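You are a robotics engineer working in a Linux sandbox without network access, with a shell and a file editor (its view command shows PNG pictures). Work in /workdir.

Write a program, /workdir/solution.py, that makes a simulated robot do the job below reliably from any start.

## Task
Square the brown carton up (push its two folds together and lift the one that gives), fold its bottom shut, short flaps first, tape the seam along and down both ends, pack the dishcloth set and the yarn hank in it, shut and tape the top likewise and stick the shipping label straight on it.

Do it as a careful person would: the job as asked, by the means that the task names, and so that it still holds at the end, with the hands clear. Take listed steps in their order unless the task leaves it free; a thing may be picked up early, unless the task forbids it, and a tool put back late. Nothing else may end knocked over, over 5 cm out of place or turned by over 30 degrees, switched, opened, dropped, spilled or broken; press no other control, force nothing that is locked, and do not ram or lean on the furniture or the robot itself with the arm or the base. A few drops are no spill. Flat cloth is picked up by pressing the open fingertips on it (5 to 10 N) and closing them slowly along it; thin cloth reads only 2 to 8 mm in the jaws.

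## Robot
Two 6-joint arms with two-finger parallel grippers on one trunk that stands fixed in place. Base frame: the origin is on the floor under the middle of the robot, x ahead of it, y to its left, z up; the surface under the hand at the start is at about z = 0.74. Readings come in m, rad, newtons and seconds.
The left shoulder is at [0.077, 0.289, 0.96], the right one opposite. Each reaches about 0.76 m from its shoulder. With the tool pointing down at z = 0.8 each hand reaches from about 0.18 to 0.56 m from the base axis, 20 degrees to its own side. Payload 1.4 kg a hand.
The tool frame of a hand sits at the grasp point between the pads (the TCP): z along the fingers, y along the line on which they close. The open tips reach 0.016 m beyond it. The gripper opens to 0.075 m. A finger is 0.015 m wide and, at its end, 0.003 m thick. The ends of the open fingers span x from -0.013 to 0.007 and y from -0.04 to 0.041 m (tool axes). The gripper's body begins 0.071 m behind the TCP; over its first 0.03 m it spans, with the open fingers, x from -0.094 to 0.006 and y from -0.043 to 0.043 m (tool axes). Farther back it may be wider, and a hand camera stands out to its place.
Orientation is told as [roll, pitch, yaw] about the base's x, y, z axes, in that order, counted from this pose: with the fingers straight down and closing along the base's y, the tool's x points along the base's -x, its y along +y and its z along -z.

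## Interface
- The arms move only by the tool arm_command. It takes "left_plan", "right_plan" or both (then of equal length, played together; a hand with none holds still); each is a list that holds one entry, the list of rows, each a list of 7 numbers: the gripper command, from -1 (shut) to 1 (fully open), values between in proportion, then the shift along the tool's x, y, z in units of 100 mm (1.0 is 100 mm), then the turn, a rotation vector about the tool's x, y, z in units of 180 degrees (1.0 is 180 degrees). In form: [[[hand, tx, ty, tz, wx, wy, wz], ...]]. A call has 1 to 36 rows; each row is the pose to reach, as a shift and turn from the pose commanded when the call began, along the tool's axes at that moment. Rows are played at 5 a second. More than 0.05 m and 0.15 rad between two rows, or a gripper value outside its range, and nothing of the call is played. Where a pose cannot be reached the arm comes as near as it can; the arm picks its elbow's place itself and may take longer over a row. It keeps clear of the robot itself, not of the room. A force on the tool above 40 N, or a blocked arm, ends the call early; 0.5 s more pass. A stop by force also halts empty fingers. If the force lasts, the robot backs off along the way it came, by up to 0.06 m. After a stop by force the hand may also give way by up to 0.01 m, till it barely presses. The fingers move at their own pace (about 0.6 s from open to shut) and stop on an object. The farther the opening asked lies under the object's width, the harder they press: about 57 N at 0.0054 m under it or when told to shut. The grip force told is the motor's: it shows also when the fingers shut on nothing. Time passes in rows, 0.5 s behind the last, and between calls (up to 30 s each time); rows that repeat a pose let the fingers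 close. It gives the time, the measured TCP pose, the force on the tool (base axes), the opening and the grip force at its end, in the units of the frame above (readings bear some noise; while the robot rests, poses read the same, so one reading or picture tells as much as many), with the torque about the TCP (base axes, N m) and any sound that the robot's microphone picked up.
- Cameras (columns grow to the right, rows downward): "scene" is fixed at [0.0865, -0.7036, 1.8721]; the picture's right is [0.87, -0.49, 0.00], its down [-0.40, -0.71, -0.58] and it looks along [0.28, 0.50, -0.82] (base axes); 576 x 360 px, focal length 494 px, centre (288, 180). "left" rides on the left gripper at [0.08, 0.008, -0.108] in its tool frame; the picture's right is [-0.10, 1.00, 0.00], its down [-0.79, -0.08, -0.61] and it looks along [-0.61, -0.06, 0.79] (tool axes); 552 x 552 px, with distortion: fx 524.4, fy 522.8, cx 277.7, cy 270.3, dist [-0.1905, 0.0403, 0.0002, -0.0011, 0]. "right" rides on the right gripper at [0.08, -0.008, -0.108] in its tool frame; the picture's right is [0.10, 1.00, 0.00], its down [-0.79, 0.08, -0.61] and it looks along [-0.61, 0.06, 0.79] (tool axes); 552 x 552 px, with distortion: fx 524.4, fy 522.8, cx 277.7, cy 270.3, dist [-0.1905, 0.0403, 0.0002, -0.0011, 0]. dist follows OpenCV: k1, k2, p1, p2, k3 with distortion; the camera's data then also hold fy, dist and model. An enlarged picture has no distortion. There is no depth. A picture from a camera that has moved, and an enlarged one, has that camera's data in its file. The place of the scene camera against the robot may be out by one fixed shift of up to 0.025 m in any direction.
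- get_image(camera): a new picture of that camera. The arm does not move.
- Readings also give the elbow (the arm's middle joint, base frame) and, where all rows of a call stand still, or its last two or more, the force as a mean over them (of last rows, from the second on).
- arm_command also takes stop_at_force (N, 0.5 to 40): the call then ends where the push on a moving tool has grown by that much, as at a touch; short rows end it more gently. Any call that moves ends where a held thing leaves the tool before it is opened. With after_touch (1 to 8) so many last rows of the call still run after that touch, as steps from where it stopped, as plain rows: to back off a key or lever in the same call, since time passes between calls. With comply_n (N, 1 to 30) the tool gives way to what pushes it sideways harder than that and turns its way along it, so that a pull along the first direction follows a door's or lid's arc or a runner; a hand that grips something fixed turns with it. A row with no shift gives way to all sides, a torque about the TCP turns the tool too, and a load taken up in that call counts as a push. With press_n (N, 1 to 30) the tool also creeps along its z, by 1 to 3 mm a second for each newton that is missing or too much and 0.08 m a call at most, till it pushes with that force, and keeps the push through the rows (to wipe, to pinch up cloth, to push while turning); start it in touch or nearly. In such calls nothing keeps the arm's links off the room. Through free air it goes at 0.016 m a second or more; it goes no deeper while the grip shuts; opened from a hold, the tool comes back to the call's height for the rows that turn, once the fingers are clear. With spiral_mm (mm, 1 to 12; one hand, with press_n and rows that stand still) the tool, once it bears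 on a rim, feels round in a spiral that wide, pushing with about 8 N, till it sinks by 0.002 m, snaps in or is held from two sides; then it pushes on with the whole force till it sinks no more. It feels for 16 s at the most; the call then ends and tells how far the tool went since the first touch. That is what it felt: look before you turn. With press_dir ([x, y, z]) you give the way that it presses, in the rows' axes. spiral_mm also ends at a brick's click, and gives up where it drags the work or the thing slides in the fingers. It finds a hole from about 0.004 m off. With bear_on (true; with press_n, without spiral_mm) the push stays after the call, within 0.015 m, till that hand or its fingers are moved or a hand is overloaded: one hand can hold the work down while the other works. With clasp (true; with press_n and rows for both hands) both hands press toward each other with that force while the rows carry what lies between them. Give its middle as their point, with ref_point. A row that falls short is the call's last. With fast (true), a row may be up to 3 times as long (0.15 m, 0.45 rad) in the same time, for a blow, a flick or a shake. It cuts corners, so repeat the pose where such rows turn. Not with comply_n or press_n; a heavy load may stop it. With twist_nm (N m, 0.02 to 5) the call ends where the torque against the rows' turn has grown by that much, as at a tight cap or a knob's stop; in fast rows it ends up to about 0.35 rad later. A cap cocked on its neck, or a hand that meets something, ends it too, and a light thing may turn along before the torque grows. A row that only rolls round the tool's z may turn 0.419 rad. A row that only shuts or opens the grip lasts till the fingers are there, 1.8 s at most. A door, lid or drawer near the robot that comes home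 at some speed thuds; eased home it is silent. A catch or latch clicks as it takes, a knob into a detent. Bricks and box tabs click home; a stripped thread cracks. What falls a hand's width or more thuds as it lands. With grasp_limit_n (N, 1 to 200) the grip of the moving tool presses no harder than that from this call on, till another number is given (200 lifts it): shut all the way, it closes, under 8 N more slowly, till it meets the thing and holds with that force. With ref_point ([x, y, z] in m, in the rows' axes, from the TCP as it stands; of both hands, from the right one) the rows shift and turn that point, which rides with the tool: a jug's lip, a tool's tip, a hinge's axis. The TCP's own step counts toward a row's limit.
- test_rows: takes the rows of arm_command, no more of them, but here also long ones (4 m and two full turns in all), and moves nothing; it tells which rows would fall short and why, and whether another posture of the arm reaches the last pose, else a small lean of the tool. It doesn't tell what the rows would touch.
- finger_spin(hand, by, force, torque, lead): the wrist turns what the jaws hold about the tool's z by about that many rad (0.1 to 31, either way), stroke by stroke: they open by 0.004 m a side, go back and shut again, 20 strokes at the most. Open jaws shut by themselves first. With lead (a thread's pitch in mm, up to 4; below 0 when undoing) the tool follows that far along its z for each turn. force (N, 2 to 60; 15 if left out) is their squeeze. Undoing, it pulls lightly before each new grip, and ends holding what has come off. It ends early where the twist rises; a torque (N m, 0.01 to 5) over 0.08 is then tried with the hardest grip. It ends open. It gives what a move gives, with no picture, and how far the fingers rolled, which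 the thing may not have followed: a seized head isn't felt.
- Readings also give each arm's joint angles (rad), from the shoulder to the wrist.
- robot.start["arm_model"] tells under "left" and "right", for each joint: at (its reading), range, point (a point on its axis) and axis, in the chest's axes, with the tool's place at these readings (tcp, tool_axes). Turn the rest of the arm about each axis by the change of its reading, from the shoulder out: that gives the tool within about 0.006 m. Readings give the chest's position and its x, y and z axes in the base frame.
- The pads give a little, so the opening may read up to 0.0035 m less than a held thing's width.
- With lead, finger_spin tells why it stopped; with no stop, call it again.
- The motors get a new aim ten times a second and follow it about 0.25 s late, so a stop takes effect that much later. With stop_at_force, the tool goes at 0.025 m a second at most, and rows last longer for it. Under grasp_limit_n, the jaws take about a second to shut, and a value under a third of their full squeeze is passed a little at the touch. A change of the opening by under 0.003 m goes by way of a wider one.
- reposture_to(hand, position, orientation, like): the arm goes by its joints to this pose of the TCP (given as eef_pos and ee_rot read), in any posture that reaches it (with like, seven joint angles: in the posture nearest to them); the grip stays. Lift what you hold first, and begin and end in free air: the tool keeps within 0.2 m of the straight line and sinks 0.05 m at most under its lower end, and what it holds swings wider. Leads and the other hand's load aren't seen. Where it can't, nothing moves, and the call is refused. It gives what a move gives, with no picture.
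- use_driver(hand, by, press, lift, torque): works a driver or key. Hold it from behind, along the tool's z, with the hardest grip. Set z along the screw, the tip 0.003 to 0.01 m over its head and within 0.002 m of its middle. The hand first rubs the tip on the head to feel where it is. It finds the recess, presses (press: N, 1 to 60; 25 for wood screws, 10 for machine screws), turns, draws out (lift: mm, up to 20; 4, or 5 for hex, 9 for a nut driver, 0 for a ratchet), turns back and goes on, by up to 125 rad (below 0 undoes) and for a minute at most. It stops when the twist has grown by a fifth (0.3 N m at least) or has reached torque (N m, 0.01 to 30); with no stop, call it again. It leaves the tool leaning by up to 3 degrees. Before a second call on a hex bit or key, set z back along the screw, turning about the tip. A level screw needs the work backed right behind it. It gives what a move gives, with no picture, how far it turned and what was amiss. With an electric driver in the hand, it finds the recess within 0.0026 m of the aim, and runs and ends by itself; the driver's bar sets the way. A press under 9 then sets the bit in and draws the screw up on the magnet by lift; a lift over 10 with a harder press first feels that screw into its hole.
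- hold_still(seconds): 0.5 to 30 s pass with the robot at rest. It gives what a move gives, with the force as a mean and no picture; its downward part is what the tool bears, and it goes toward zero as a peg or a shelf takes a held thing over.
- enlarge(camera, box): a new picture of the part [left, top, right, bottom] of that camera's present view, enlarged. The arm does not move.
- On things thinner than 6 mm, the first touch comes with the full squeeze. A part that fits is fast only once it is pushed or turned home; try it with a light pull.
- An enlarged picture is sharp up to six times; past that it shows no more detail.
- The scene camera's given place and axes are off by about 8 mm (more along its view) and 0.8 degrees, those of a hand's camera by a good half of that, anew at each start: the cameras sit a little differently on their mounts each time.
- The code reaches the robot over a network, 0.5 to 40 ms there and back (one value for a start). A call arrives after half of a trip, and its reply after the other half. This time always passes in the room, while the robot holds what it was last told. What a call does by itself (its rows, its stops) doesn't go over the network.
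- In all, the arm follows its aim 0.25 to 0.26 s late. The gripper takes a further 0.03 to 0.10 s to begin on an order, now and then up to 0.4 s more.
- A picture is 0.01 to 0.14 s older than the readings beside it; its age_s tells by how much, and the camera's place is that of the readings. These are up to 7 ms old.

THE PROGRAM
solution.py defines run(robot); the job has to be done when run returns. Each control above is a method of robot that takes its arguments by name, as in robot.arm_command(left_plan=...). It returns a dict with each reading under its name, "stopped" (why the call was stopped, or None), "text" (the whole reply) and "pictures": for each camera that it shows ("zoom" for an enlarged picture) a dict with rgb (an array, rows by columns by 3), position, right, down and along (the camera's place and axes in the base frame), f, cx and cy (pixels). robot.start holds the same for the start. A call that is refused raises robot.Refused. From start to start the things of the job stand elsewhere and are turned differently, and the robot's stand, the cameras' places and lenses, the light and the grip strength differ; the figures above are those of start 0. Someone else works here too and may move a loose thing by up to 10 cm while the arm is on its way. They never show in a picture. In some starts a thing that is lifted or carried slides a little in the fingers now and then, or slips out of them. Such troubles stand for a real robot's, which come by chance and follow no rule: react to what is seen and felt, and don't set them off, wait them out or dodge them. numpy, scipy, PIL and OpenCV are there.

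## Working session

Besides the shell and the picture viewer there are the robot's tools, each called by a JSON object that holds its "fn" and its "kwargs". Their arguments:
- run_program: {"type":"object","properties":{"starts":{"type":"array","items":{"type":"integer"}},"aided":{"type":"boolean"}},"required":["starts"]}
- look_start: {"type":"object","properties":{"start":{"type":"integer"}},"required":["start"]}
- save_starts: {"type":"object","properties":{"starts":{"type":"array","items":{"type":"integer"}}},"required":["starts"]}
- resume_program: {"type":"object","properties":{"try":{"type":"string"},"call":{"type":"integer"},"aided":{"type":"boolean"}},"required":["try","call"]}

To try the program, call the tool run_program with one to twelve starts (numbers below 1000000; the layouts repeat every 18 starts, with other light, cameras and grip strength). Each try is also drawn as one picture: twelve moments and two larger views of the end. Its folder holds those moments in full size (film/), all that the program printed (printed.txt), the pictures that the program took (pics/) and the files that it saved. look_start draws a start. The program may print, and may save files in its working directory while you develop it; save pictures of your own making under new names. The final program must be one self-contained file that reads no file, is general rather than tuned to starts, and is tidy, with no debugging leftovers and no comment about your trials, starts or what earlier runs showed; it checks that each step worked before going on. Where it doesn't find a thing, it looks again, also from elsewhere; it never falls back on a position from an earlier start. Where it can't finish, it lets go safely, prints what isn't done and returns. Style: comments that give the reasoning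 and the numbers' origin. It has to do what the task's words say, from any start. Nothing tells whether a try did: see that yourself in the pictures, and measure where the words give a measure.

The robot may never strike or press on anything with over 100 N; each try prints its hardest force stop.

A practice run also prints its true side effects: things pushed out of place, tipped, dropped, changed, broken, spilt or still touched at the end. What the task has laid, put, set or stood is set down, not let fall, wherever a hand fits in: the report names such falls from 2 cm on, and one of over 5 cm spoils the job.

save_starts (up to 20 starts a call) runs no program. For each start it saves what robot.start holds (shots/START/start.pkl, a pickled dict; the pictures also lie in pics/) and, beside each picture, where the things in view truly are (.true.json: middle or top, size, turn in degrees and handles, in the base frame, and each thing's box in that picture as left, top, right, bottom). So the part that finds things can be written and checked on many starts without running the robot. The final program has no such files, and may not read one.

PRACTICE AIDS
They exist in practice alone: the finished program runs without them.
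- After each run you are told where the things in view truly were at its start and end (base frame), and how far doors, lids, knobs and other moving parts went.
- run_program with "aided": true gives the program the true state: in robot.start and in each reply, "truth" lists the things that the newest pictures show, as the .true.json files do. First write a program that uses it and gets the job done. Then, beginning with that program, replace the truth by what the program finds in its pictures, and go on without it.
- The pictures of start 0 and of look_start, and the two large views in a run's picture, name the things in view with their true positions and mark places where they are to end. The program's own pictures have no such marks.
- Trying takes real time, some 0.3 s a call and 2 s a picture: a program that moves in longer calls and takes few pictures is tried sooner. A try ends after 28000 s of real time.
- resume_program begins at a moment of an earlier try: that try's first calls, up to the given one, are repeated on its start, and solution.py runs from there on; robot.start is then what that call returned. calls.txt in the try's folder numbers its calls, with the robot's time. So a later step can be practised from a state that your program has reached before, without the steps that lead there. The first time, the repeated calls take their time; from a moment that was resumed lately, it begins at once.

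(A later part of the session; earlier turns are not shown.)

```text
truly, at the start (base frame, m): brown carton middle [0.51, 0.138, 0.742], turned -80.0 degrees; dishcloth set middle [0.47, 0.448, 0.765], turned -109.0 degrees; brown carton inside top [0.466, 0.13, 0.818], turned -80.0 degrees; yarn hank middle [0.689, 0.369, 0.766], turned -112.0 degrees; shipping label middle [0.699, -0.285, 0.815], turned -94.0 degrees; brown carton left bottom flap middle [0.42, 0.158, 0.748], turned to 0.0 degrees (shut 90.0, open 0.0); brown carton front bottom flap middle [0.423, 0.123, 0.742], turned to 0.0 degrees (shut 90.0, open 0.0); brown carton back bottom flap middle [0.449, -0.025, 0.751], turned to 0.0 degrees (shut 90.0, open 0.0); brown carton left wall middle [0.504, 0.173, 0.748], turned to 2.0 degrees (shut 90.0, open 0.0); brown carton right bottom flap middle [0.458, -0.059, 0.744], turned to -0.0 degrees (shut 90.0, open 0.0); brown carton left top flap middle [0.588, 0.187, 0.748], turned to 0.0 degrees (shut 90.0, open 0.0); brown carton back wall middle [0.536, -0.01, 0.751], turned to 178.0 degrees (shut 90.0, open 0.0); brown carton front top flap middle [0.598, 0.153, 0.742], turned to 0.0 degrees (shut 90.0, open 0.0); brown carton back top flap middle [0.624, 0.006, 0.751], turned to 0.0 degrees (shut 90.0, open 0.0)
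truly, at the end (base frame, m): brown carton middle [0.51, 0.055, 0.792], turned -86.0 degrees; dishcloth set middle [0.402, 0.044, 0.772], turned 94.0 degrees; yarn hank middle [0.768, 0.333, 0.766], turned -105.0 degrees; shipping label middle [0.699, -0.285, 0.815], turned -94.0 degrees; brown carton left top flap middle [0.426, 0.161, 0.877], turned to -0.1 degrees (shut 90.0, open 0.0); brown carton front top flap middle [0.511, 0.055, 0.881], turned to -1.4 degrees (shut 90.0, open 0.0); brown carton left wall middle [0.426, 0.161, 0.792], turned to 89.9 degrees (shut 90.0, open 0.0); brown carton left bottom flap middle [0.429, 0.123, 0.746], turned to 89.8 degrees (shut 90.0, open 0.0); brown carton front bottom flap middle [0.472, 0.052, 0.742], turned to 90.1 degrees (shut 90.0, open 0.0); brown carton back top flap middle [0.357, 0.044, 0.881], turned to -0.4 degrees (shut 90.0, open 0.0); pattern card middle [0.888, 0.46, 0.88], turned -90.0 degrees; carton leaflet middle [0.875, 0.025, 0.873], turned -78.0 degrees; brown carton right top flap middle [0.441, -0.062, 0.877], turned to 0.0 degrees (shut 90.0, open 0.0); brown carton back wall middle [0.357, 0.044, 0.792], turned to 90.1 degrees (shut 90.0, open 0.0); brown carton right bottom flap middle [0.439, -0.024, 0.746], turned to 89.8 degrees (shut 90.0, open 0.0); brown carton right wall middle [0.441, -0.062, 0.792], turned to 89.9 degrees (shut 90.0, open 0.0)
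truly, parts that move: brown carton left bottom flap turns from 90 (shut) to 0 (open) degrees: 0 at the start, 0 to 112.2 on the way, 89.8 at the end; brown carton front bottom flap turns from 90 (shut) to 0 (open) degrees: 0 at the start, 0 to 90.3 on the way, 90.1 at the end; brown carton back bottom flap turns from 90 (shut) to 0 (open) degrees: 0 at the start, 0 to 90.3 on the way, 90 at the end; brown carton left wall turns from 90 (shut) to 0 (open) degrees: 2 at the start, 2 to 135 on the way, 89.9 at the end; brown carton right bottom flap turns from 90 (shut) to 0 (open) degrees: -0 at the start, -0 to 111.7 on the way, 89.8 at the end; brown carton left top flap turns from 90 (shut) to 0 (open) degrees: 0 at the start, -0.1 to 0 on the way, -0.1 at the end; brown carton back wall turns from 90 (shut) to 0 (open) degrees: 178 at the start, 45 to 178 on the way, 90.1 at the end; brown carton front top flap turns from 90 (shut) to 0 (open) degrees: 0 at the start, -4 to 2.8 on the way, -1.4 at the end
Setback: stopped in row 29 (left hand): the arm was blocked; the commanded pose is now the measured one
Setback: the hand did not get over the yarn hank
Setback: stopped in row 29 (left hand): the arm was blocked; the commanded pose is now the measured one
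Setback: stopped in row 8 (left hand): the arm was blocked; the commanded pose is now the measured one
Setback: stopped in row 13 (left hand): the arm was blocked; the commanded pose is now the measured one
Setback: stopped in row 8 (left hand): the arm was blocked; the commanded pose is now the measured one
Not done: packing the yarn hank; folding the top's short flaps; folding the top's long flaps; taping the top; putting the gun back; checking the top's tape; laying the label on; pressing the label on

start 104: the program ran to its end; ended at 1172 s after 494 calls; force stops 0; side effects: none; picture: runs/084_start104/film.png
truly, at the start (base frame, m): brown carton middle [0.31, 0.038, 0.742], turned -66.0 degrees; dishcloth set middle [0.256, 0.36, 0.765], turned -56.0 degrees; brown carton inside top [0.269, 0.02, 0.818], turned -66.0 degrees; yarn hank middle [0.504, 0.258, 0.766], turned 77.0 degrees; shipping label middle [0.449, -0.315, 0.815], turned -110.0 degrees; brown carton left top flap middle [0.373, 0.104, 0.748], turned to 0.0 degrees (shut 90.0, open 0.0); brown carton left wall middle [0.296, 0.07, 0.748], turned to 2.0 degrees (shut 90.0, open 0.0); brown carton front top flap middle [0.391, 0.074, 0.742], turned to 0.0 degrees (shut 90.0, open 0.0); brown carton back bottom flap middle [0.29, -0.135, 0.751], turned to 0.0 degrees (shut 90.0, open 0.0); brown carton front bottom flap middle [0.229, 0.002, 0.742], turned to 0.0 degrees (shut 90.0, open 0.0); brown carton back wall middle [0.371, -0.099, 0.751], turned to 178.0 degrees (shut 90.0, open 0.0); brown carton left bottom flap middle [0.218, 0.035, 0.748], turned to 0.0 degrees (shut 90.0, open 0.0); brown carton right bottom flap middle [0.307, -0.166, 0.744], turned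 to -0.0 degrees (shut 90.0, open 0.0); brown carton right wall middle [0.385, -0.132, 0.744], turned to 2.0 degrees (shut 90.0, open 0.0); brown carton back top flap middle [0.452, -0.063, 0.751], turned to 0.0 degrees (shut 90.0, open 0.0); brown carton right top flap middle [0.463, -0.097, 0.744], turned to -0.0 degrees (shut 90.0, open 0.0)
truly, at the end (base frame, m): brown carton middle [0.482, -0.055, 0.792], turned -119.0 degrees; dishcloth set middle [0.379, -0.002, 0.772], turned -121.0 degrees; shipping label middle [0.392, -0.014, 0.845], turned -29.0 degrees; brown carton left top flap middle [0.45, 0.047, 0.839], turned to 89.8 degrees (shut 90.0, open 0.0); brown carton back top flap middle [0.381, 0.001, 0.843], turned to 90.1 degrees (shut 90.0, open 0.0); brown carton front top flap middle [0.449, -0.037, 0.843], turned to 90.1 degrees (shut 90.0, open 0.0); brown carton left wall middle [0.469, 0.08, 0.792], turned to 90.0 degrees (shut 90.0, open 0.0); brown carton back wall middle [0.348, 0.019, 0.792], turned to 90.0 degrees (shut 90.0, open 0.0); brown carton right top flap middle [0.38, -0.083, 0.839], turned to 89.8 degrees (shut 90.0, open 0.0); brown carton right wall middle [0.361, -0.116, 0.792], turned to 90.0 degrees (shut 90.0, open 0.0); carton leaflet middle [0.694, -0.036, 0.873], turned -85.0 degrees; label feeder middle [0.473, -0.324, 0.777], turned -110.0 degrees; red tape gun middle [0.286, -0.361, 0.769], turned -75.0 degrees
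truly, parts that move: brown carton left top flap turns from 90 (shut) to 0 (open) degrees: 0 at the start, 0 to 117.6 on the way, 89.8 at the end; brown carton left wall turns from 90 (shut) to 0 (open) degrees: 2 at the start, 2 to 135 on the way, 90 at the end; brown carton front top flap turns from 90 (shut) to 0 (open) degrees: 0 at the start, -4.2 to 90.3 on the way, 90.1 at the end; brown carton back bottom flap turns from 90 (shut) to 0 (open) degrees: 0 at the start, 0 to 90.3 on the way, 90 at the end; brown carton front bottom flap turns from 90 (shut) to 0 (open) degrees: 0 at the start, -0.6 to 90.3 on the way, 90 at the end; brown carton back wall turns from 90 (shut) to 0 (open) degrees: 178 at the start, 45 to 178 on the way, 90 at the end; brown carton left bottom flap turns from 90 (shut) to 0 (open) degrees: 0 at the start, 0 to 118.1 on the way, 89.7 at the end; brown carton right bottom flap turns from 90 (shut) to 0 (open) degrees: -0 at the start, -0 to 110.8 on the way, 89.7 at the end
The carton is packed, taped and labelled.

start 105: the program ran to its end; ended at 1168 s after 494 calls; force stops 0; side effects: none; picture: runs/084_start105/film.png
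truly, at the start (base frame, m): brown carton middle [0.454, 0.128, 0.742], turned -72.0 degrees; dishcloth set middle [0.473, 0.404, 0.765], turned 110.0 degrees; yarn hank middle [0.633, 0.409, 0.766], turned -98.0 degrees; shipping label middle [0.706, -0.264, 0.815], turned -108.0 degrees; brown carton back bottom flap middle [0.417, -0.042, 0.751], turned to 0.0 degrees (shut 90.0, open 0.0); brown carton front bottom flap middle [0.37, 0.1, 0.742], turned to 0.0 degrees (shut 90.0, open 0.0); brown carton left bottom flap middle [0.363, 0.135, 0.748], turned to 0.0 degrees (shut 90.0, open 0.0); brown carton right bottom flap middle [0.432, -0.074, 0.744], turned to -0.0 degrees (shut 90.0, open 0.0); brown carton back wall middle [0.501, -0.014, 0.751], turned to 178.0 degrees (shut 90.0, open 0.0); brown carton left wall middle [0.443, 0.161, 0.748], turned to 2.0 degrees (shut 90.0, open 0.0); brown carton back top flap middle [0.586, 0.014, 0.751], turned to 0.0 degrees (shut 90.0, open 0.0); brown carton front top flap middle [0.539, 0.156, 0.742], turned to 0.0 degrees (shut 90.0, open 0.0); brown carton left top flap middle [0.524, 0.188, 0.748], turned to 0.0 degrees (shut 90.0, open 0.0)
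truly, at the end (base frame, m): brown carton middle [0.486, -0.046, 0.792], turned -118.0 degrees; dishcloth set middle [0.38, 0.005, 0.772], turned 59.0 degrees; shipping label middle [0.391, 0.003, 0.845], turned -26.0 degrees; brown carton left top flap middle [0.454, 0.056, 0.839], turned to 89.8 degrees (shut 90.0, open 0.0); brown carton back top flap middle [0.385, 0.009, 0.843], turned to 90.1 degrees (shut 90.0, open 0.0); brown carton back wall middle [0.351, 0.027, 0.792], turned to 90.1 degrees (shut 90.0, open 0.0); brown carton left wall middle [0.472, 0.089, 0.792], turned to 89.9 degrees (shut 90.0, open 0.0); brown carton front top flap middle [0.453, -0.027, 0.843], turned to 90.1 degrees (shut 90.0, open 0.0); brown carton right top flap middle [0.384, -0.074, 0.839], turned to 89.8 degrees (shut 90.0, open 0.0); brown carton right wall middle [0.365, -0.107, 0.792], turned to 89.9 degrees (shut 90.0, open 0.0)
truly, parts that move: brown carton back bottom flap turns from 90 (shut) to 0 (open) degrees: 0 at the start, 0 to 90.3 on the way, 90 at the end; brown carton front bottom flap turns from 90 (shut) to 0 (open) degrees: 0 at the start, 0 to 90.3 on the way, 90 at the end; brown carton left bottom flap turns from 90 (shut) to 0 (open) degrees: 0 at the start, 0 to 116.4 on the way, 89.7 at the end; brown carton right bottom flap turns from 90 (shut) to 0 (open) degrees: -0 at the start, -0 to 112.2 on the way, 89.7 at the end; brown carton back wall turns from 90 (shut) to 0 (open) degrees: 178 at the start, 45 to 178 on the way, 90.1 at the end; brown carton left wall turns from 90 (shut) to 0 (open) degrees: 2 at the start, 2 to 135 on the way, 89.9 at the end; brown carton back top flap turns from 90 (shut) to 0 (open) degrees: 0 at the start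, -3 to 90.3 on the way, 90.1 at the end; brown carton front top flap turns from 90 (shut) to 0 (open) degrees: 0 at the start, -3.7 to 90.3 on the way, 90.1 at the end
The carton is packed, taped and labelled.

start 106: the program ran to its end; ended at 1098 s after 477 calls; force stops 0; side effects: none; picture: runs/084_start106/film.png
truly, at the start (base frame, m): brown carton middle [0.321, 0.073, 0.742], turned -84.0 degrees; dishcloth set middle [0.284, 0.302, 0.765], turned 119.0 degrees; brown carton inside top [0.277, 0.069, 0.818], turned -84.0 degrees; yarn hank middle [0.512, 0.186, 0.766], turned 114.0 degrees; shipping label middle [0.522, -0.317, 0.815], turned -94.0 degrees; brown carton back wall middle [0.337, -0.076, 0.751], turned to 178.0 degrees (shut 90.0, open 0.0); brown carton back bottom flap middle [0.248, -0.085, 0.751], turned to 0.0 degrees (shut 90.0, open 0.0); brown carton back top flap middle [0.425, -0.066, 0.751], turned to 0.0 degrees (shut 90.0, open 0.0); brown carton front bottom flap middle [0.233, 0.064, 0.742], turned to 0.0 degrees (shut 90.0, open 0.0); brown carton left wall middle [0.317, 0.108, 0.748], turned to 2.0 degrees (shut 90.0, open 0.0); brown carton left top flap middle [0.402, 0.117, 0.748], turned to 0.0 degrees (shut 90.0, open 0.0); brown carton front top flap middle [0.409, 0.083, 0.742], turned to 0.0 degrees (shut 90.0, open 0.0); brown carton left bottom flap middle [0.233, 0.099, 0.748], turned to 0.0 degrees (shut 90.0, open 0.0); label feeder middle [0.548, -0.318, 0.777], turned -94.0 degrees; red tape gun middle [0.346, -0.436, 0.769], turned -80.0 degrees; carton leaflet middle [0.75, -0.097, 0.873], turned -96.0 degrees
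truly, at the end (base frame, m): brown carton middle [0.497, -0.02, 0.792], turned -94.0 degrees; shipping label middle [0.4, -0.017, 0.845], turned -5.0 degrees; brown carton left top flap middle [0.426, 0.058, 0.839], turned to 89.9 degrees (shut 90.0, open 0.0); brown carton right top flap middle [0.416, -0.089, 0.839], turned to 89.9 degrees (shut 90.0, open 0.0); brown carton left wall middle [0.428, 0.096, 0.792], turned to 89.9 degrees (shut 90.0, open 0.0); brown carton right wall middle [0.413, -0.127, 0.792], turned to 89.9 degrees (shut 90.0, open 0.0); red tape gun middle [0.343, -0.435, 0.769], turned -81.0 degrees; brown carton back top flap middle [0.382, -0.013, 0.843], turned to 90.2 degrees (shut 90.0, open 0.0); label feeder middle [0.548, -0.318, 0.777], turned -94.0 degrees; brown carton front top flap middle [0.459, -0.018, 0.843], turned to 90.1 degrees (shut 90.0, open 0.0); brown carton back wall middle [0.344, -0.01, 0.792], turned to 90.1 degrees (shut 90.0, open 0.0)
truly, parts that move: brown carton back wall turns from 90 (shut) to 0 (open) degrees: 178 at the start, 45 to 178 on the way, 90.1 at the end; brown carton back bottom flap turns from 90 (shut) to 0 (open) degrees: 0 at the start, 0 to 90.3 on the way, 90 at the end; brown carton back top flap turns from 90 (shut) to 0 (open) degrees: 0 at the start, -2.1 to 90.3 on the way, 90.2 at the end; brown carton front bottom flap turns from 90 (shut) to 0 (open) degrees: 0 at the start, 0 to 90.3 on the way, 90 at the end; brown carton left wall turns from 90 (shut) to 0 (open) degrees: 2 at the start, 2 to 135 on the way, 89.9 at the end; brown carton left top flap turns from 90 (shut) to 0 (open) degrees: 0 at the start, -1.5 to 116.9 on the way, 89.9 at the end; brown carton front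 top flap turns from 90 (shut) to 0 (open) degrees: 0 at the start, -2.3 to 90.3 on the way, 90.1 at the end; brown carton left bottom flap turns from 90 (shut) to 0 (open) degrees: 0 at the start, 0 to 115.7 on the way, 89.7 at the end
The carton is packed, taped and labelled.

start 107: the program ran to its end; ended at 1299 s after 552 calls; force stops 0; side effects: none; picture: runs/084_start107/film.png
truly, at the start (base frame, m): brown carton middle [0.478, 0.118, 0.742], turned -83.0 degrees; dishcloth set middle [0.352, 0.443, 0.765], turned 96.0 degrees; yarn hank middle [0.535, 0.359, 0.766], turned -34.0 degrees; shipping label middle [0.528, -0.208, 0.815], turned -121.0 degrees; brown carton back bottom flap middle [0.407, -0.041, 0.751], turned to 0.0 degrees (shut 90.0, open 0.0); brown carton right bottom flap middle [0.415, -0.075, 0.744], turned to -0.0 degrees (shut 90.0, open 0.0); brown carton front bottom flap middle [0.389, 0.108, 0.742], turned to 0.0 degrees (shut 90.0, open 0.0); brown carton left bottom flap middle [0.389, 0.143, 0.748], turned to 0.0 degrees (shut 90.0, open 0.0); brown carton back wall middle [0.495, -0.031, 0.751], turned to 178.0 degrees (shut 90.0, open 0.0); brown carton left wall middle [0.474, 0.153, 0.748], turned to 2.0 degrees (shut 90.0, open 0.0); brown carton back top flap middle [0.583, -0.021, 0.751], turned to 0.0 degrees (shut 90.0, open 0.0); red tape gun middle [0.354, -0.331, 0.769], turned -77.0 degrees; label feeder middle [0.55, -0.221, 0.777], turned -121.0 degrees; brown carton front top flap middle [0.566, 0.128, 0.742], turned to 0.0 degrees (shut 90.0, open 0.0); brown carton left top flap middle [0.558, 0.163, 0.748], turned to 0.0 degrees (shut 90.0, open 0.0)
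truly, at the end (base frame, m): brown carton middle [0.497, 0.087, 0.792], turned -115.0 degrees; dishcloth set middle [0.388, 0.132, 0.772], turned -114.0 degrees; shipping label middle [0.402, 0.123, 0.845], turned -24.0 degrees; brown carton left top flap middle [0.458, 0.186, 0.839], turned to 89.8 degrees (shut 90.0, open 0.0); brown carton back top flap middle [0.392, 0.135, 0.843], turned to 90.2 degrees (shut 90.0, open 0.0); brown carton front top flap middle [0.462, 0.103, 0.843], turned to 90.1 degrees (shut 90.0, open 0.0); brown carton left wall middle [0.474, 0.22, 0.792], turned to 89.9 degrees (shut 90.0, open 0.0); brown carton back wall middle [0.357, 0.151, 0.792], turned to 90.1 degrees (shut 90.0, open 0.0); brown carton right top flap middle [0.397, 0.052, 0.839], turned to 89.8 degrees (shut 90.0, open 0.0); brown carton right wall middle [0.381, 0.017, 0.792], turned to 89.9 degrees (shut 90.0, open 0.0); carton leaflet middle [0.815, -0.005, 0.873], turned -91.0 degrees; label feeder middle [0.551, -0.221, 0.777], turned -121.0 degrees
truly, parts that move: brown carton back bottom flap turns from 90 (shut) to 0 (open) degrees: 0 at the start, 0 to 90.3 on the way, 90 at the end; brown carton right bottom flap turns from 90 (shut) to 0 (open) degrees: -0 at the start, -0 to 112.2 on the way, 89.7 at the end; brown carton front bottom flap turns from 90 (shut) to 0 (open) degrees: 0 at the start, 0 to 90.3 on the way, 90 at the end; brown carton left bottom flap turns from 90 (shut) to 0 (open) degrees: 0 at the start, 0 to 116.1 on the way, 89.7 at the end; brown carton back wall turns from 90 (shut) to 0 (open) degrees: 178 at the start, 45 to 178 on the way, 90.1 at the end; brown carton left wall turns from 90 (shut) to 0 (open) degrees: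 2 at the start, 2 to 135 on the way, 89.9 at the end; brown carton back top flap turns from 90 (shut) to 0 (open) degrees: 0 at the start, -1.6 to 90.3 on the way, 90.2 at the end; brown carton front top flap turns from 90 (shut) to 0 (open) degrees: 0 at the start, -3.3 to 90.3 on the way, 90.1 at the end
Setback: stopped in row 2 (right hand): the arm was blocked (hand on something outside); the commanded pose is now the measured one
Setback: stopped in row 2 (right hand): the arm was blocked (hand on something outside); the commanded pose is now the measured one
Setback: stopped in row 27 (left hand): the held thing left the tool; the commanded pose is now the measured one
The carton is packed, taped and labelled.

start 108: the program ran to its end; ended at 1154 s after 482 calls; force stops 0; side effects: none; picture: runs/084_start108/film.png
truly, at the start (base frame, m): brown carton middle [0.488, -0.075, 0.742], turned -70.0 degrees; dishcloth set middle [0.402, 0.171, 0.765], turned -100.0 degrees; brown carton inside top [0.446, -0.09, 0.818], turned -70.0 degrees; yarn hank middle [0.6, 0.201, 0.766], turned -78.0 degrees; shipping label middle [0.603, -0.386, 0.815], turned -78.0 degrees; brown carton back bottom flap middle [0.454, -0.246, 0.751], turned to 0.0 degrees (shut 90.0, open 0.0); brown carton front bottom flap middle [0.404, -0.104, 0.742], turned to 0.0 degrees (shut 90.0, open 0.0); brown carton left bottom flap middle [0.396, -0.07, 0.748], turned to 0.0 degrees (shut 90.0, open 0.0); brown carton right bottom flap middle [0.47, -0.277, 0.744], turned to -0.0 degrees (shut 90.0, open 0.0); brown carton back wall middle [0.538, -0.216, 0.751], turned to 178.0 degrees (shut 90.0, open 0.0); brown carton left wall middle [0.476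, -0.042, 0.748], turned to 2.0 degrees (shut 90.0, open 0.0); brown carton back top flap middle [0.622, -0.186, 0.751], turned to 0.0 degrees (shut 90.0, open 0.0); brown carton front top flap middle [0.571, -0.045, 0.742], turned to 0.0 degrees (shut 90.0, open 0.0); brown carton left top flap middle [0.556, -0.013, 0.748], turned to 0.0 degrees (shut 90.0, open 0.0); red tape gun middle [0.419, -0.508, 0.769], turned -74.0 degrees; label feeder middle [0.629, -0.38, 0.777], turned -78.0 degrees
truly, at the end (base frame, m): brown carton middle [0.497, -0.059, 0.792], turned -120.0 degrees; dishcloth set middle [0.394, -0.002, 0.772], turned -120.0 degrees; shipping label middle [0.405, 0.002, 0.845], turned -28.0 degrees; brown carton back top flap middle [0.397, -0.003, 0.843], turned to 90.1 degrees (shut 90.0, open 0.0); brown carton left top flap middle [0.467, 0.043, 0.839], turned to 89.8 degrees (shut 90.0, open 0.0); brown carton right top flap middle [0.394, -0.086, 0.839], turned to 89.8 degrees (shut 90.0, open 0.0); brown carton back wall middle [0.363, 0.016, 0.792], turned to 90.1 degrees (shut 90.0, open 0.0); brown carton front top flap middle [0.464, -0.041, 0.843], turned to 90.1 degrees (shut 90.0, open 0.0); brown carton left wall middle [0.485, 0.076, 0.792], turned to 89.9 degrees (shut 90.0, open 0.0); brown carton right wall middle [0.375, -0.119, 0.792], turned to 89.9 degrees (shut 90.0, open 0.0); brown carton right bottom flap middle [0.394, -0.086, 0.745], turned to 89.7 degrees (shut 90.0, open 0.0)
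truly, parts that move: brown carton back bottom flap turns from 90 (shut) to 0 (open) degrees: 0 at the start, 0 to 90.3 on the way, 90 at the end; brown carton front bottom flap turns from 90 (shut) to 0 (open) degrees: 0 at the start, 0 to 90.3 on the way, 90 at the end; brown carton left bottom flap turns from 90 (shut) to 0 (open) degrees: 0 at the start, 0 to 115 on the way, 89.7 at the end; brown carton right bottom flap turns from 90 (shut) to 0 (open) degrees: -0 at the start, -0 to 110.6 on the way, 89.7 at the end; brown carton back wall turns from 90 (shut) to 0 (open) degrees: 178 at the start, 45 to 178 on the way, 90.1 at the end; brown carton left wall turns from 90 (shut) to 0 (open) degrees: 2 at the start, 2 to 135 on the way, 89.9 at the end; brown carton back top flap turns from 90 (shut) to 0 (open) degrees: 0 at the start, -1.9 to 90.3 on the way, 90.1 at the end; brown carton front top flap turns from 90 (shut) to 0 (open) degrees: 0 at the start, -3.2 to 90.3 on the way, 90.1 at the end
The carton is packed, taped and labelled.
```

```bash
cd /workdir && cp -r src /tmp/src_084; cp solution.py /tmp/solution_084.py; for s in 101 107; do echo == $s; grep -n -B4 -A1 "blocked" runs/084_start$s/calls.txt | cut -c1-170; done | head -30; sed -n 200,202p runs/084_start101/calls.txt | cut -c1-300; ls runs/084_start101/pics | grep png | tail -5; ls runs/084_start101/pics | wc -l
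```

```text
== 101
== 107
200 384.8 s enlarge
201 386.6 s arm_command
202 388.3 s arm_command
605_right.png
611_zoom.png
612_left.png
631_zoom.png
632_zoom.png
248
```

```bash
cd /workdir && cat > /tmp/t5.py <<'EOF'
import sys,glob,os,re,difflib
def seq(d):
    P={int(os.path.basename(f)[:3]):os.path.basename(f)[4] for f in glob.glob(d+'/pics/*.png')}
    L=[l.split() for l in open(d+'/calls.txt') if l[0].isdigit()]
    return [(int(l[0]),float(l[1]),P.get(int(l[0]),'?').upper() if l[3] in('enlarge','get_image') else l[3][0].replace('a','.')) for l in L]
a,b=seq('runs/'+sys.argv[1]),seq('runs/'+sys.argv[2])
steps=[(int(m[1]),m[2]) for m in re.finditer(r'\[(\d+)\] == STEP (\d+)',open('runs/'+sys.argv[1]+'/out.txt').read())]
for op,i,j,k,l in difflib.SequenceMatcher(None,[x[2] for x in a],[x[2] for x in b],autojunk=False).get_opcodes():
    if op!='equal' and max(j-i,l-k)>3: print(op,'step',[s for c,s in steps if c<=i][-1],i,''.join(x[2] for x in a[i:j]),'|',k,''.join(x[2] for x in b[max(k-10,0):k]),'>',''.join(x[2] for x in b[k:l]))
EOF
python3 /tmp/t5.py 083_start89 084_start107; echo; python3 /tmp/t5.py 076_start83 084_start101; grep -h "SETBACK.*blocked" runs/0[678]*/out.txt | cut -c1-130 | tail
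```

```text
replace step 0 91 . | 90 .........R > ???R?
delete step 0 106 ??h.Z...Z.Z | 109 ?.?.??.?.. > 
insert step 1 145  | 137 .....?..?. > .........r.??r..?..........r.??r..?
replace step 1 174 ?.?...? | 201 .......... > Z
delete step 1 188 Z...Z.?...h.? | 209 ..Z.?..... > 
insert step 4 227  | 238 .....??..L > ....?.?
replace step 5 295 h | 310 .......... > .....Z
delete step 6 303 h.?..Z | 321 ....Z.?..? > 
delete step 10 359 ?.Z?L | 367 ..?R..?... > 
replace step 10 370 h | 376 .......r.? > r.R?.?....??.....Z
delete step 14 472 h.?....?h.Z..?.. | 489 .......... > 
delete step 16 494 .?.?h | 495 .........? > 
insert step 17 515  | 511 ......?.?. > ?.?..?.......?.L.
delete step 17 521 .....h | 534 ?.L.....?? > 
insert step 18 539  | 546 .......... > ....?

replace step 0 102 h | 105 .??????.?? > ?.Z........Z.......S.......
insert step 1 108  | 137 ......?... > .....
insert step 1 110  | 144 ........?. > .......
insert step 1 111  | 152 ?........? > ........?.....
replace step 1 123 L | 178 .Z........ > ?......
insert step 1 127  | 188 ?........? > ........?..?..........r.??r........?..?.
replace step 1 158 ? | 259 ........?. > Z....
delete step 1 163 .?...hZ | 268 .Z.......? > 
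insert step 4 195  | 291 ..Z....?.? > ...?.....................??..Z.......?.Z....?....?.....................?.Z..?.......Z.?.?.?..?.......??...?.......??.?....?Z.....?.?.?.?....??.....?.?..?.....??...?......................L?...Z.......?.?....?.
delete step 5 253 ...........h..?....?h.?..R.......?.?.?h.?....?.......?h?....?.......?h?.?...L.R | 554 .?..?..... > 
delete step 10 334 .....?h.?.?...?.?....?...?..???.....?h.L..Z....?h?...Z....... | 556 ..?.....?? > 
delete step 14 415 ..?.......?.?....?..Z..?................h.?....?h.?...?.......Z.?.?h.?..?.....??.....h............R? | 575 ........?? > 
[143] SETBACK square_up:2293>push_folds_together:1645>squeeze:1632 stopped in row 3 (right hand): the arm was blocked; the command
[136] SETBACK square_up:2293>push_folds_together:1645>squeeze:1632 stopped in row 3 (right hand): the arm was blocked (hand on som
[343] SETBACK pack:2358>pack:1487>take_item:1409>take:1396 stopped in row 4 (left hand): the arm was blocked; the commanded pose i
[350] SETBACK pack:2358>pack:1487>take_item:1409>take:1394>line_up:1380>travel:574 stopped in row 4 (left hand): the arm was block
[357] SETBACK pack:2358>pack:1487>take_item:1409>take:1394>line_up:1380>travel:574 stopped in row 5 (left hand): the arm was block
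[364] SETBACK pack:2358>pack:1487>take_item:1409>take:1394>line_up:1380>travel:574 stopped in row 8 (left hand): the arm was block
[371] SETBACK pack:2358>pack:1487>take_item:1409>take:1394>line_up:1380>travel:574 stopped in row 6 (left hand): the arm was block
[378] SETBACK pack:2358>pack:1487>take_item:1409>take:1394>line_up:1380>travel:574 stopped in row 5 (left hand): the arm was block
[136] SETBACK square_up:2305>push_folds_together:1652>squeeze:1638 stopped in row 3 (right hand): the arm was blocked (hand on som
[154] SETBACK square_up:2305>push_folds_together:1652>squeeze:1638 stopped in row 3 (right hand): the arm was blocked (hand on som
```

```bash
cd /workdir && sed -n 1,140p src/7_carton.py | cut -c1-170; grep -l "SETBACK.*squeeze.*blocked" runs/0[678]*/out.txt;  grep -l "SETBACK.*take_item.*blocked" runs/0[678]*/out.txt
```

```text
# ------------------------------------------------- shaping and moving the carton

def along(frame, x=0.0, y=0.0, z=0.0):
    """A force given in a frame's axes."""
    return frame[:3, :3] @ (x, y, z)


# Fingers are set down this far beside a fold. The left ones stay there, since
# they chatter when they slide; the right ones push the carton against them.
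BESIDE = 0.014


class Carton:
    """Squares the carton up, turns it, and folds its flaps."""

    def __init__(self, arms, bench):
        self.arms, self.bench = arms, bench
        self.deeper = 0.0  # how far under the table the fingers aim beside the folds

    # ---- while it is flat

    def slide(self, goal):
        """Slide the flat carton toward a frame under both hands' fingertips,
        whose pads hold better on it than it does on the table."""
        arms, middle = self.arms, at(y=-BROAD / 2)
        start = self.bench.carton @ middle
        turn = wrap(yaw_of(goal) - yaw_of(start))
        share = 1 / np.ceil(abs(turn) / 60 + 1e-6)  # more would cross the arms
        end = blend(start, goal @ middle, share)

        def spot(hand, ahead, aside):
            return apply(rz(-yaw_of(start) - share * turn / 2), (ahead, aside * SIDE[hand], 0.012))

        def poses(hand, ahead, aside, lean):
            places = [apply(blend(start, end, s), spot(hand, ahead, aside))
                      for s in np.linspace(0, 1, 6)]
            return np.array([tips_at(*place, heading=bearing(hand, places[3]), lean=lean)
                             for place in places])

        def drag(hand):
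            """Pressed with 3 N, the carton takes 2 N a hand to slide."""
            ways = np.gradient(paths[hand][:, :3, 3], axis=0)
            return 2 * ways / (length(ways)[:, None] + 0.0005) + (0, 0, -3)

        paths = {}
        for hand in SIDE:
            options = [option for option in product((0, 0.03, 0.06), (0.1, 0.13), range(0, 41, 5))
                       if abs(spot(hand, *option[:2])[0]) < TUBE - 0.02]
            paths[hand] = poses(hand, *arms.choose(
                hand, options, partial(poses, hand), 0, (FLAT, "table", "arm"),
                lambda ahead, aside, lean: 6 * (ahead - aside) + abs(lean - 15) / 100))
            arms.travel(hand, raised(paths[hand][0], 0.05), 0)
        arms.move(each(lambda hand: paths[hand][0]), each(lambda hand: (0, 0, -3)), speed=0.06)
        arms.move(paths, each(drag), speed=0.05, dwell=0.4)
        arms.move(push=each(lambda hand: 0.0))
        arms.move(each(lambda hand: raised(paths[hand][-1], 0.07)))
        self.bench.note(FLAT, end @ inverse(middle))

    @staticmethod
    def at_left_fold(frame, heading, roll, back=0.0, height=0.002):
        """The shut left fingers, laid so far over that only their very end
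        meets the fold. It then bears on the lower layer, as it must: pushed
        on the upper one, the carton is only pressed flatter."""
        return frame @ tips_at(0, LONG / 2 + 0.002 + back, height, heading=heading, roll=-roll)

    @staticmethod
    def at_right_fold(frame, lean, angle, back=0.0, rise=0.0):
        """The shut right fingers, upright beside the fold that gives."""
        _, y, z = apply(at(y=-LONG / 2) @ rx(-angle), (0, -BROAD, 0))
        return frame @ tips_at(0, y - 0.004 - back, max(z - 0.005, 0.002) + rise, lean=lean)

    @staticmethod
    def astride_right_fold(frame, lean, angle, back=0.0, rise=0.0):
        """The right fingers, 0.05 m open, one on either side of that fold."""
        _, y, z = apply(at(y=-LONG / 2) @ rx(-angle), (0, -BROAD, 0))
        return (frame @ tips_at(0, y - 0.005 - back, z - 0.018 + rise, lean=lean, roll=30)
                @ at(y=0.025))

    def _stop_left_fold(self, frame):
        """Bring the left fingers over the left fold; returns their poses."""
        def poses(*option):
            return [self.at_left_fold(frame, *option, back) for back in (0, 0.01)]
        option = self.arms.choose(LEFT, product((0, 15, -15), (50,)), poses, 0,
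                                  (FLAT, "table", "arm"), lambda heading, _: abs(heading) / 100)
        left = partial(self.at_left_fold, frame, *option)
        self.arms.travel(LEFT, left(0, 0.06), 0)
        return left

    def push_folds_together(self):
        """Squeeze the flat carton between its folds and lift the right one."""
        arms, frame = self.arms, self.bench.carton @ at(0, BESIDE, -self.deeper)
        left = self._stop_left_fold(frame)
        lean, = arms.choose(
            RIGHT, product(range(0, 41, 5)),
            lambda lean: [self.at_right_fold(frame, lean, a, 2 * BESIDE) for a in (0, 30, 75)],
            0, (FLAT, "table"), lambda lean: lean / 100)
        right = partial(self.at_right_fold, frame, lean)
        arms.travel(RIGHT, right(0, 2 * BESIDE, 0.06), 0)
        self.bench.confirm_carton()
        arms.move({LEFT: left(), RIGHT: right(0, 2 * BESIDE)},
                  each(lambda hand: (0, 0, -1.5)), speed=0.05)
        dbg('table', arms.tips(LEFT, frame), arms.tips(RIGHT, frame))  # dev
        if any(arms.tips(hand, frame)[2] > 0.009 + self.deeper for hand in SIDE):
            raise Setback("the fingers did not get down beside the folds")

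        def squeeze(angle, force, speed=0.04, dwell=0.0):
            diagonal = apply(rx(-angle), (0, BROAD, 0)) + (0, LONG, 0)
            _, y, z = force * diagonal / length(diagonal)
            arms.move({LEFT: left(), RIGHT: right(angle)},
                      {LEFT: along(frame, 0, -y, -1.5), RIGHT: along(frame, 0, y, z)},
                      speed=speed, dwell=dwell)
            dbg('sq', angle, force, arms.tips(LEFT, frame), arms.tips(RIGHT, frame), arms.reply['left_force'][1], arms.reply['right_force'][1], true().split('wall')[1][:4

        arms.move({RIGHT: right(0)}, {RIGHT: (0, 0, -0.5)}, speed=0.025)
        squeeze(2, 6)
        if length(arms.tips(LEFT) - arms.tips(RIGHT)) < LONG + BROAD - 0.015:
            self.deeper = min(self.deeper + 0.004, 0.012)
            raise Setback("a finger rode over its fold")
        squeeze(8, 14, 0.02)
        # The creases give at about 20 N. Lifted first, the fold keeps the push
        # that is stored in the arms from flinging it open. The peak is kept
        # short, since an arm that stands still under it counts as blocked.
        squeeze(20, 20)
        squeeze(24, 25.5)
        # The creases' torque stays about the same while the lever grows.
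        for angle, force in ((31, 14), (40, 9), (55, 6), (75, 4)):
            squeeze(angle, force)
        squeeze(75, 3, dwell=3)
        arms.move({LEFT: left(), RIGHT: [right(a) for a in (60, 45, 30)]}, speed=0.06)
        arms.move({LEFT: [left(0.02, 0.005), left(0.03, 0.06)],
                   RIGHT: [right(30, 0.025), right(30, 0.03, 0.08)]}, speed=0.08)
        return self._sprung_back(45)

    def fold_over(self, angle):
        """Board springs back by about a third, so the end walls are pushed as
        far past square as they go (135 degrees), and held till they have set."""
        arms, frame = self.arms, self.bench.carton @ at(0, BESIDE, -self.deeper)
        left = self._stop_left_fold(frame)
        lean, = arms.choose(
            RIGHT, product(range(0, 41, 5)),
runs/063_start11/out.txt
runs/063_start9/out.txt
runs/064_start22/out.txt
runs/064_start35/out.txt
runs/073_start45/out.txt
runs/073_start47/out.txt
runs/074_start65/out.txt
runs/073_start55/out.txt
```

```bash
cd /workdir; ls runs | tail -15; ls runs/084_start103 runs/084_start103/pics | head -80; cmp solution.py /tmp/solution_084.py && echo same
```

```text
083_start94
083_start95
083_start96
084_start100
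084_start101
084_start102
084_start103
084_start104
084_start105
084_start106
084_start107
084_start108
084_start97
084_start98
084_start99
runs/084_start103:
calls.txt
film
film.png
pics
printed.txt
solution.py

runs/084_start103/pics:
000_left.json
000_left.png
000_right.json
000_right.png
000_scene.json
000_scene.png
004_zoom.json
004_zoom.png
007_scene.json
007_scene.png
008_scene.json
008_scene.png
009_zoom.json
009_zoom.png
010_zoom.json
010_zoom.png
011_zoom.json
011_zoom.png
012_zoom.json
012_zoom.png
016_left.json
016_left.png
020_left.json
020_left.png
024_left.json
024_left.png
028_left.json
028_left.png
031_left.json
031_left.png
035_left.json
035_left.png
039_left.json
039_left.png
043_left.json
043_left.png
046_left.json
046_left.png
050_left.json
050_left.png
066_right.json
066_right.png
070_right.json
070_right.png
073_right.json
073_right.png
077_right.json
077_right.png
081_right.json
081_right.png
084_right.json
084_right.png
088_right.json
088_right.png
091_right.json
091_right.png
095_right.json
095_right.png
098_right.json
098_right.png
110_zoom.json
110_zoom.png
111_zoom.json
111_zoom.png
113_zoom.json
113_zoom.png
114_zoom.json
114_zoom.png
115_zoom.json
115_zoom.png
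116_zoom.json
same
```

```bash
cd /workdir; wc -l src/*.py; cat runs/084_start103/printed.txt
```

```text
   275 src/1_geometry.py
   358 src/2_arms.py
   103 src/3_things.py
   244 src/4_sight.py
   379 src/5_bench.py
   191 src/6_handling.py
   324 src/7_carton.py
   316 src/8_tape.py
   247 src/9_job.py
   192 src/x0.py
  2629 total
Setback: stopped in row 29 (left hand): the arm was blocked; the commanded pose is now the measured one
Setback: the hand did not get over the yarn hank
Setback: stopped in row 29 (left hand): the arm was blocked; the commanded pose is now the measured one
Setback: stopped in row 8 (left hand): the arm was blocked; the commanded pose is now the measured one
Setback: stopped in row 13 (left hand): the arm was blocked; the commanded pose is now the measured one
Setback: stopped in row 8 (left hand): the arm was blocked; the commanded pose is now the measured one
Not done: packing the yarn hank; folding the top's short flaps; folding the top's long flaps; taping the top; putting the gun back; checking the top's tape; laying the label on; pressing the label on
```

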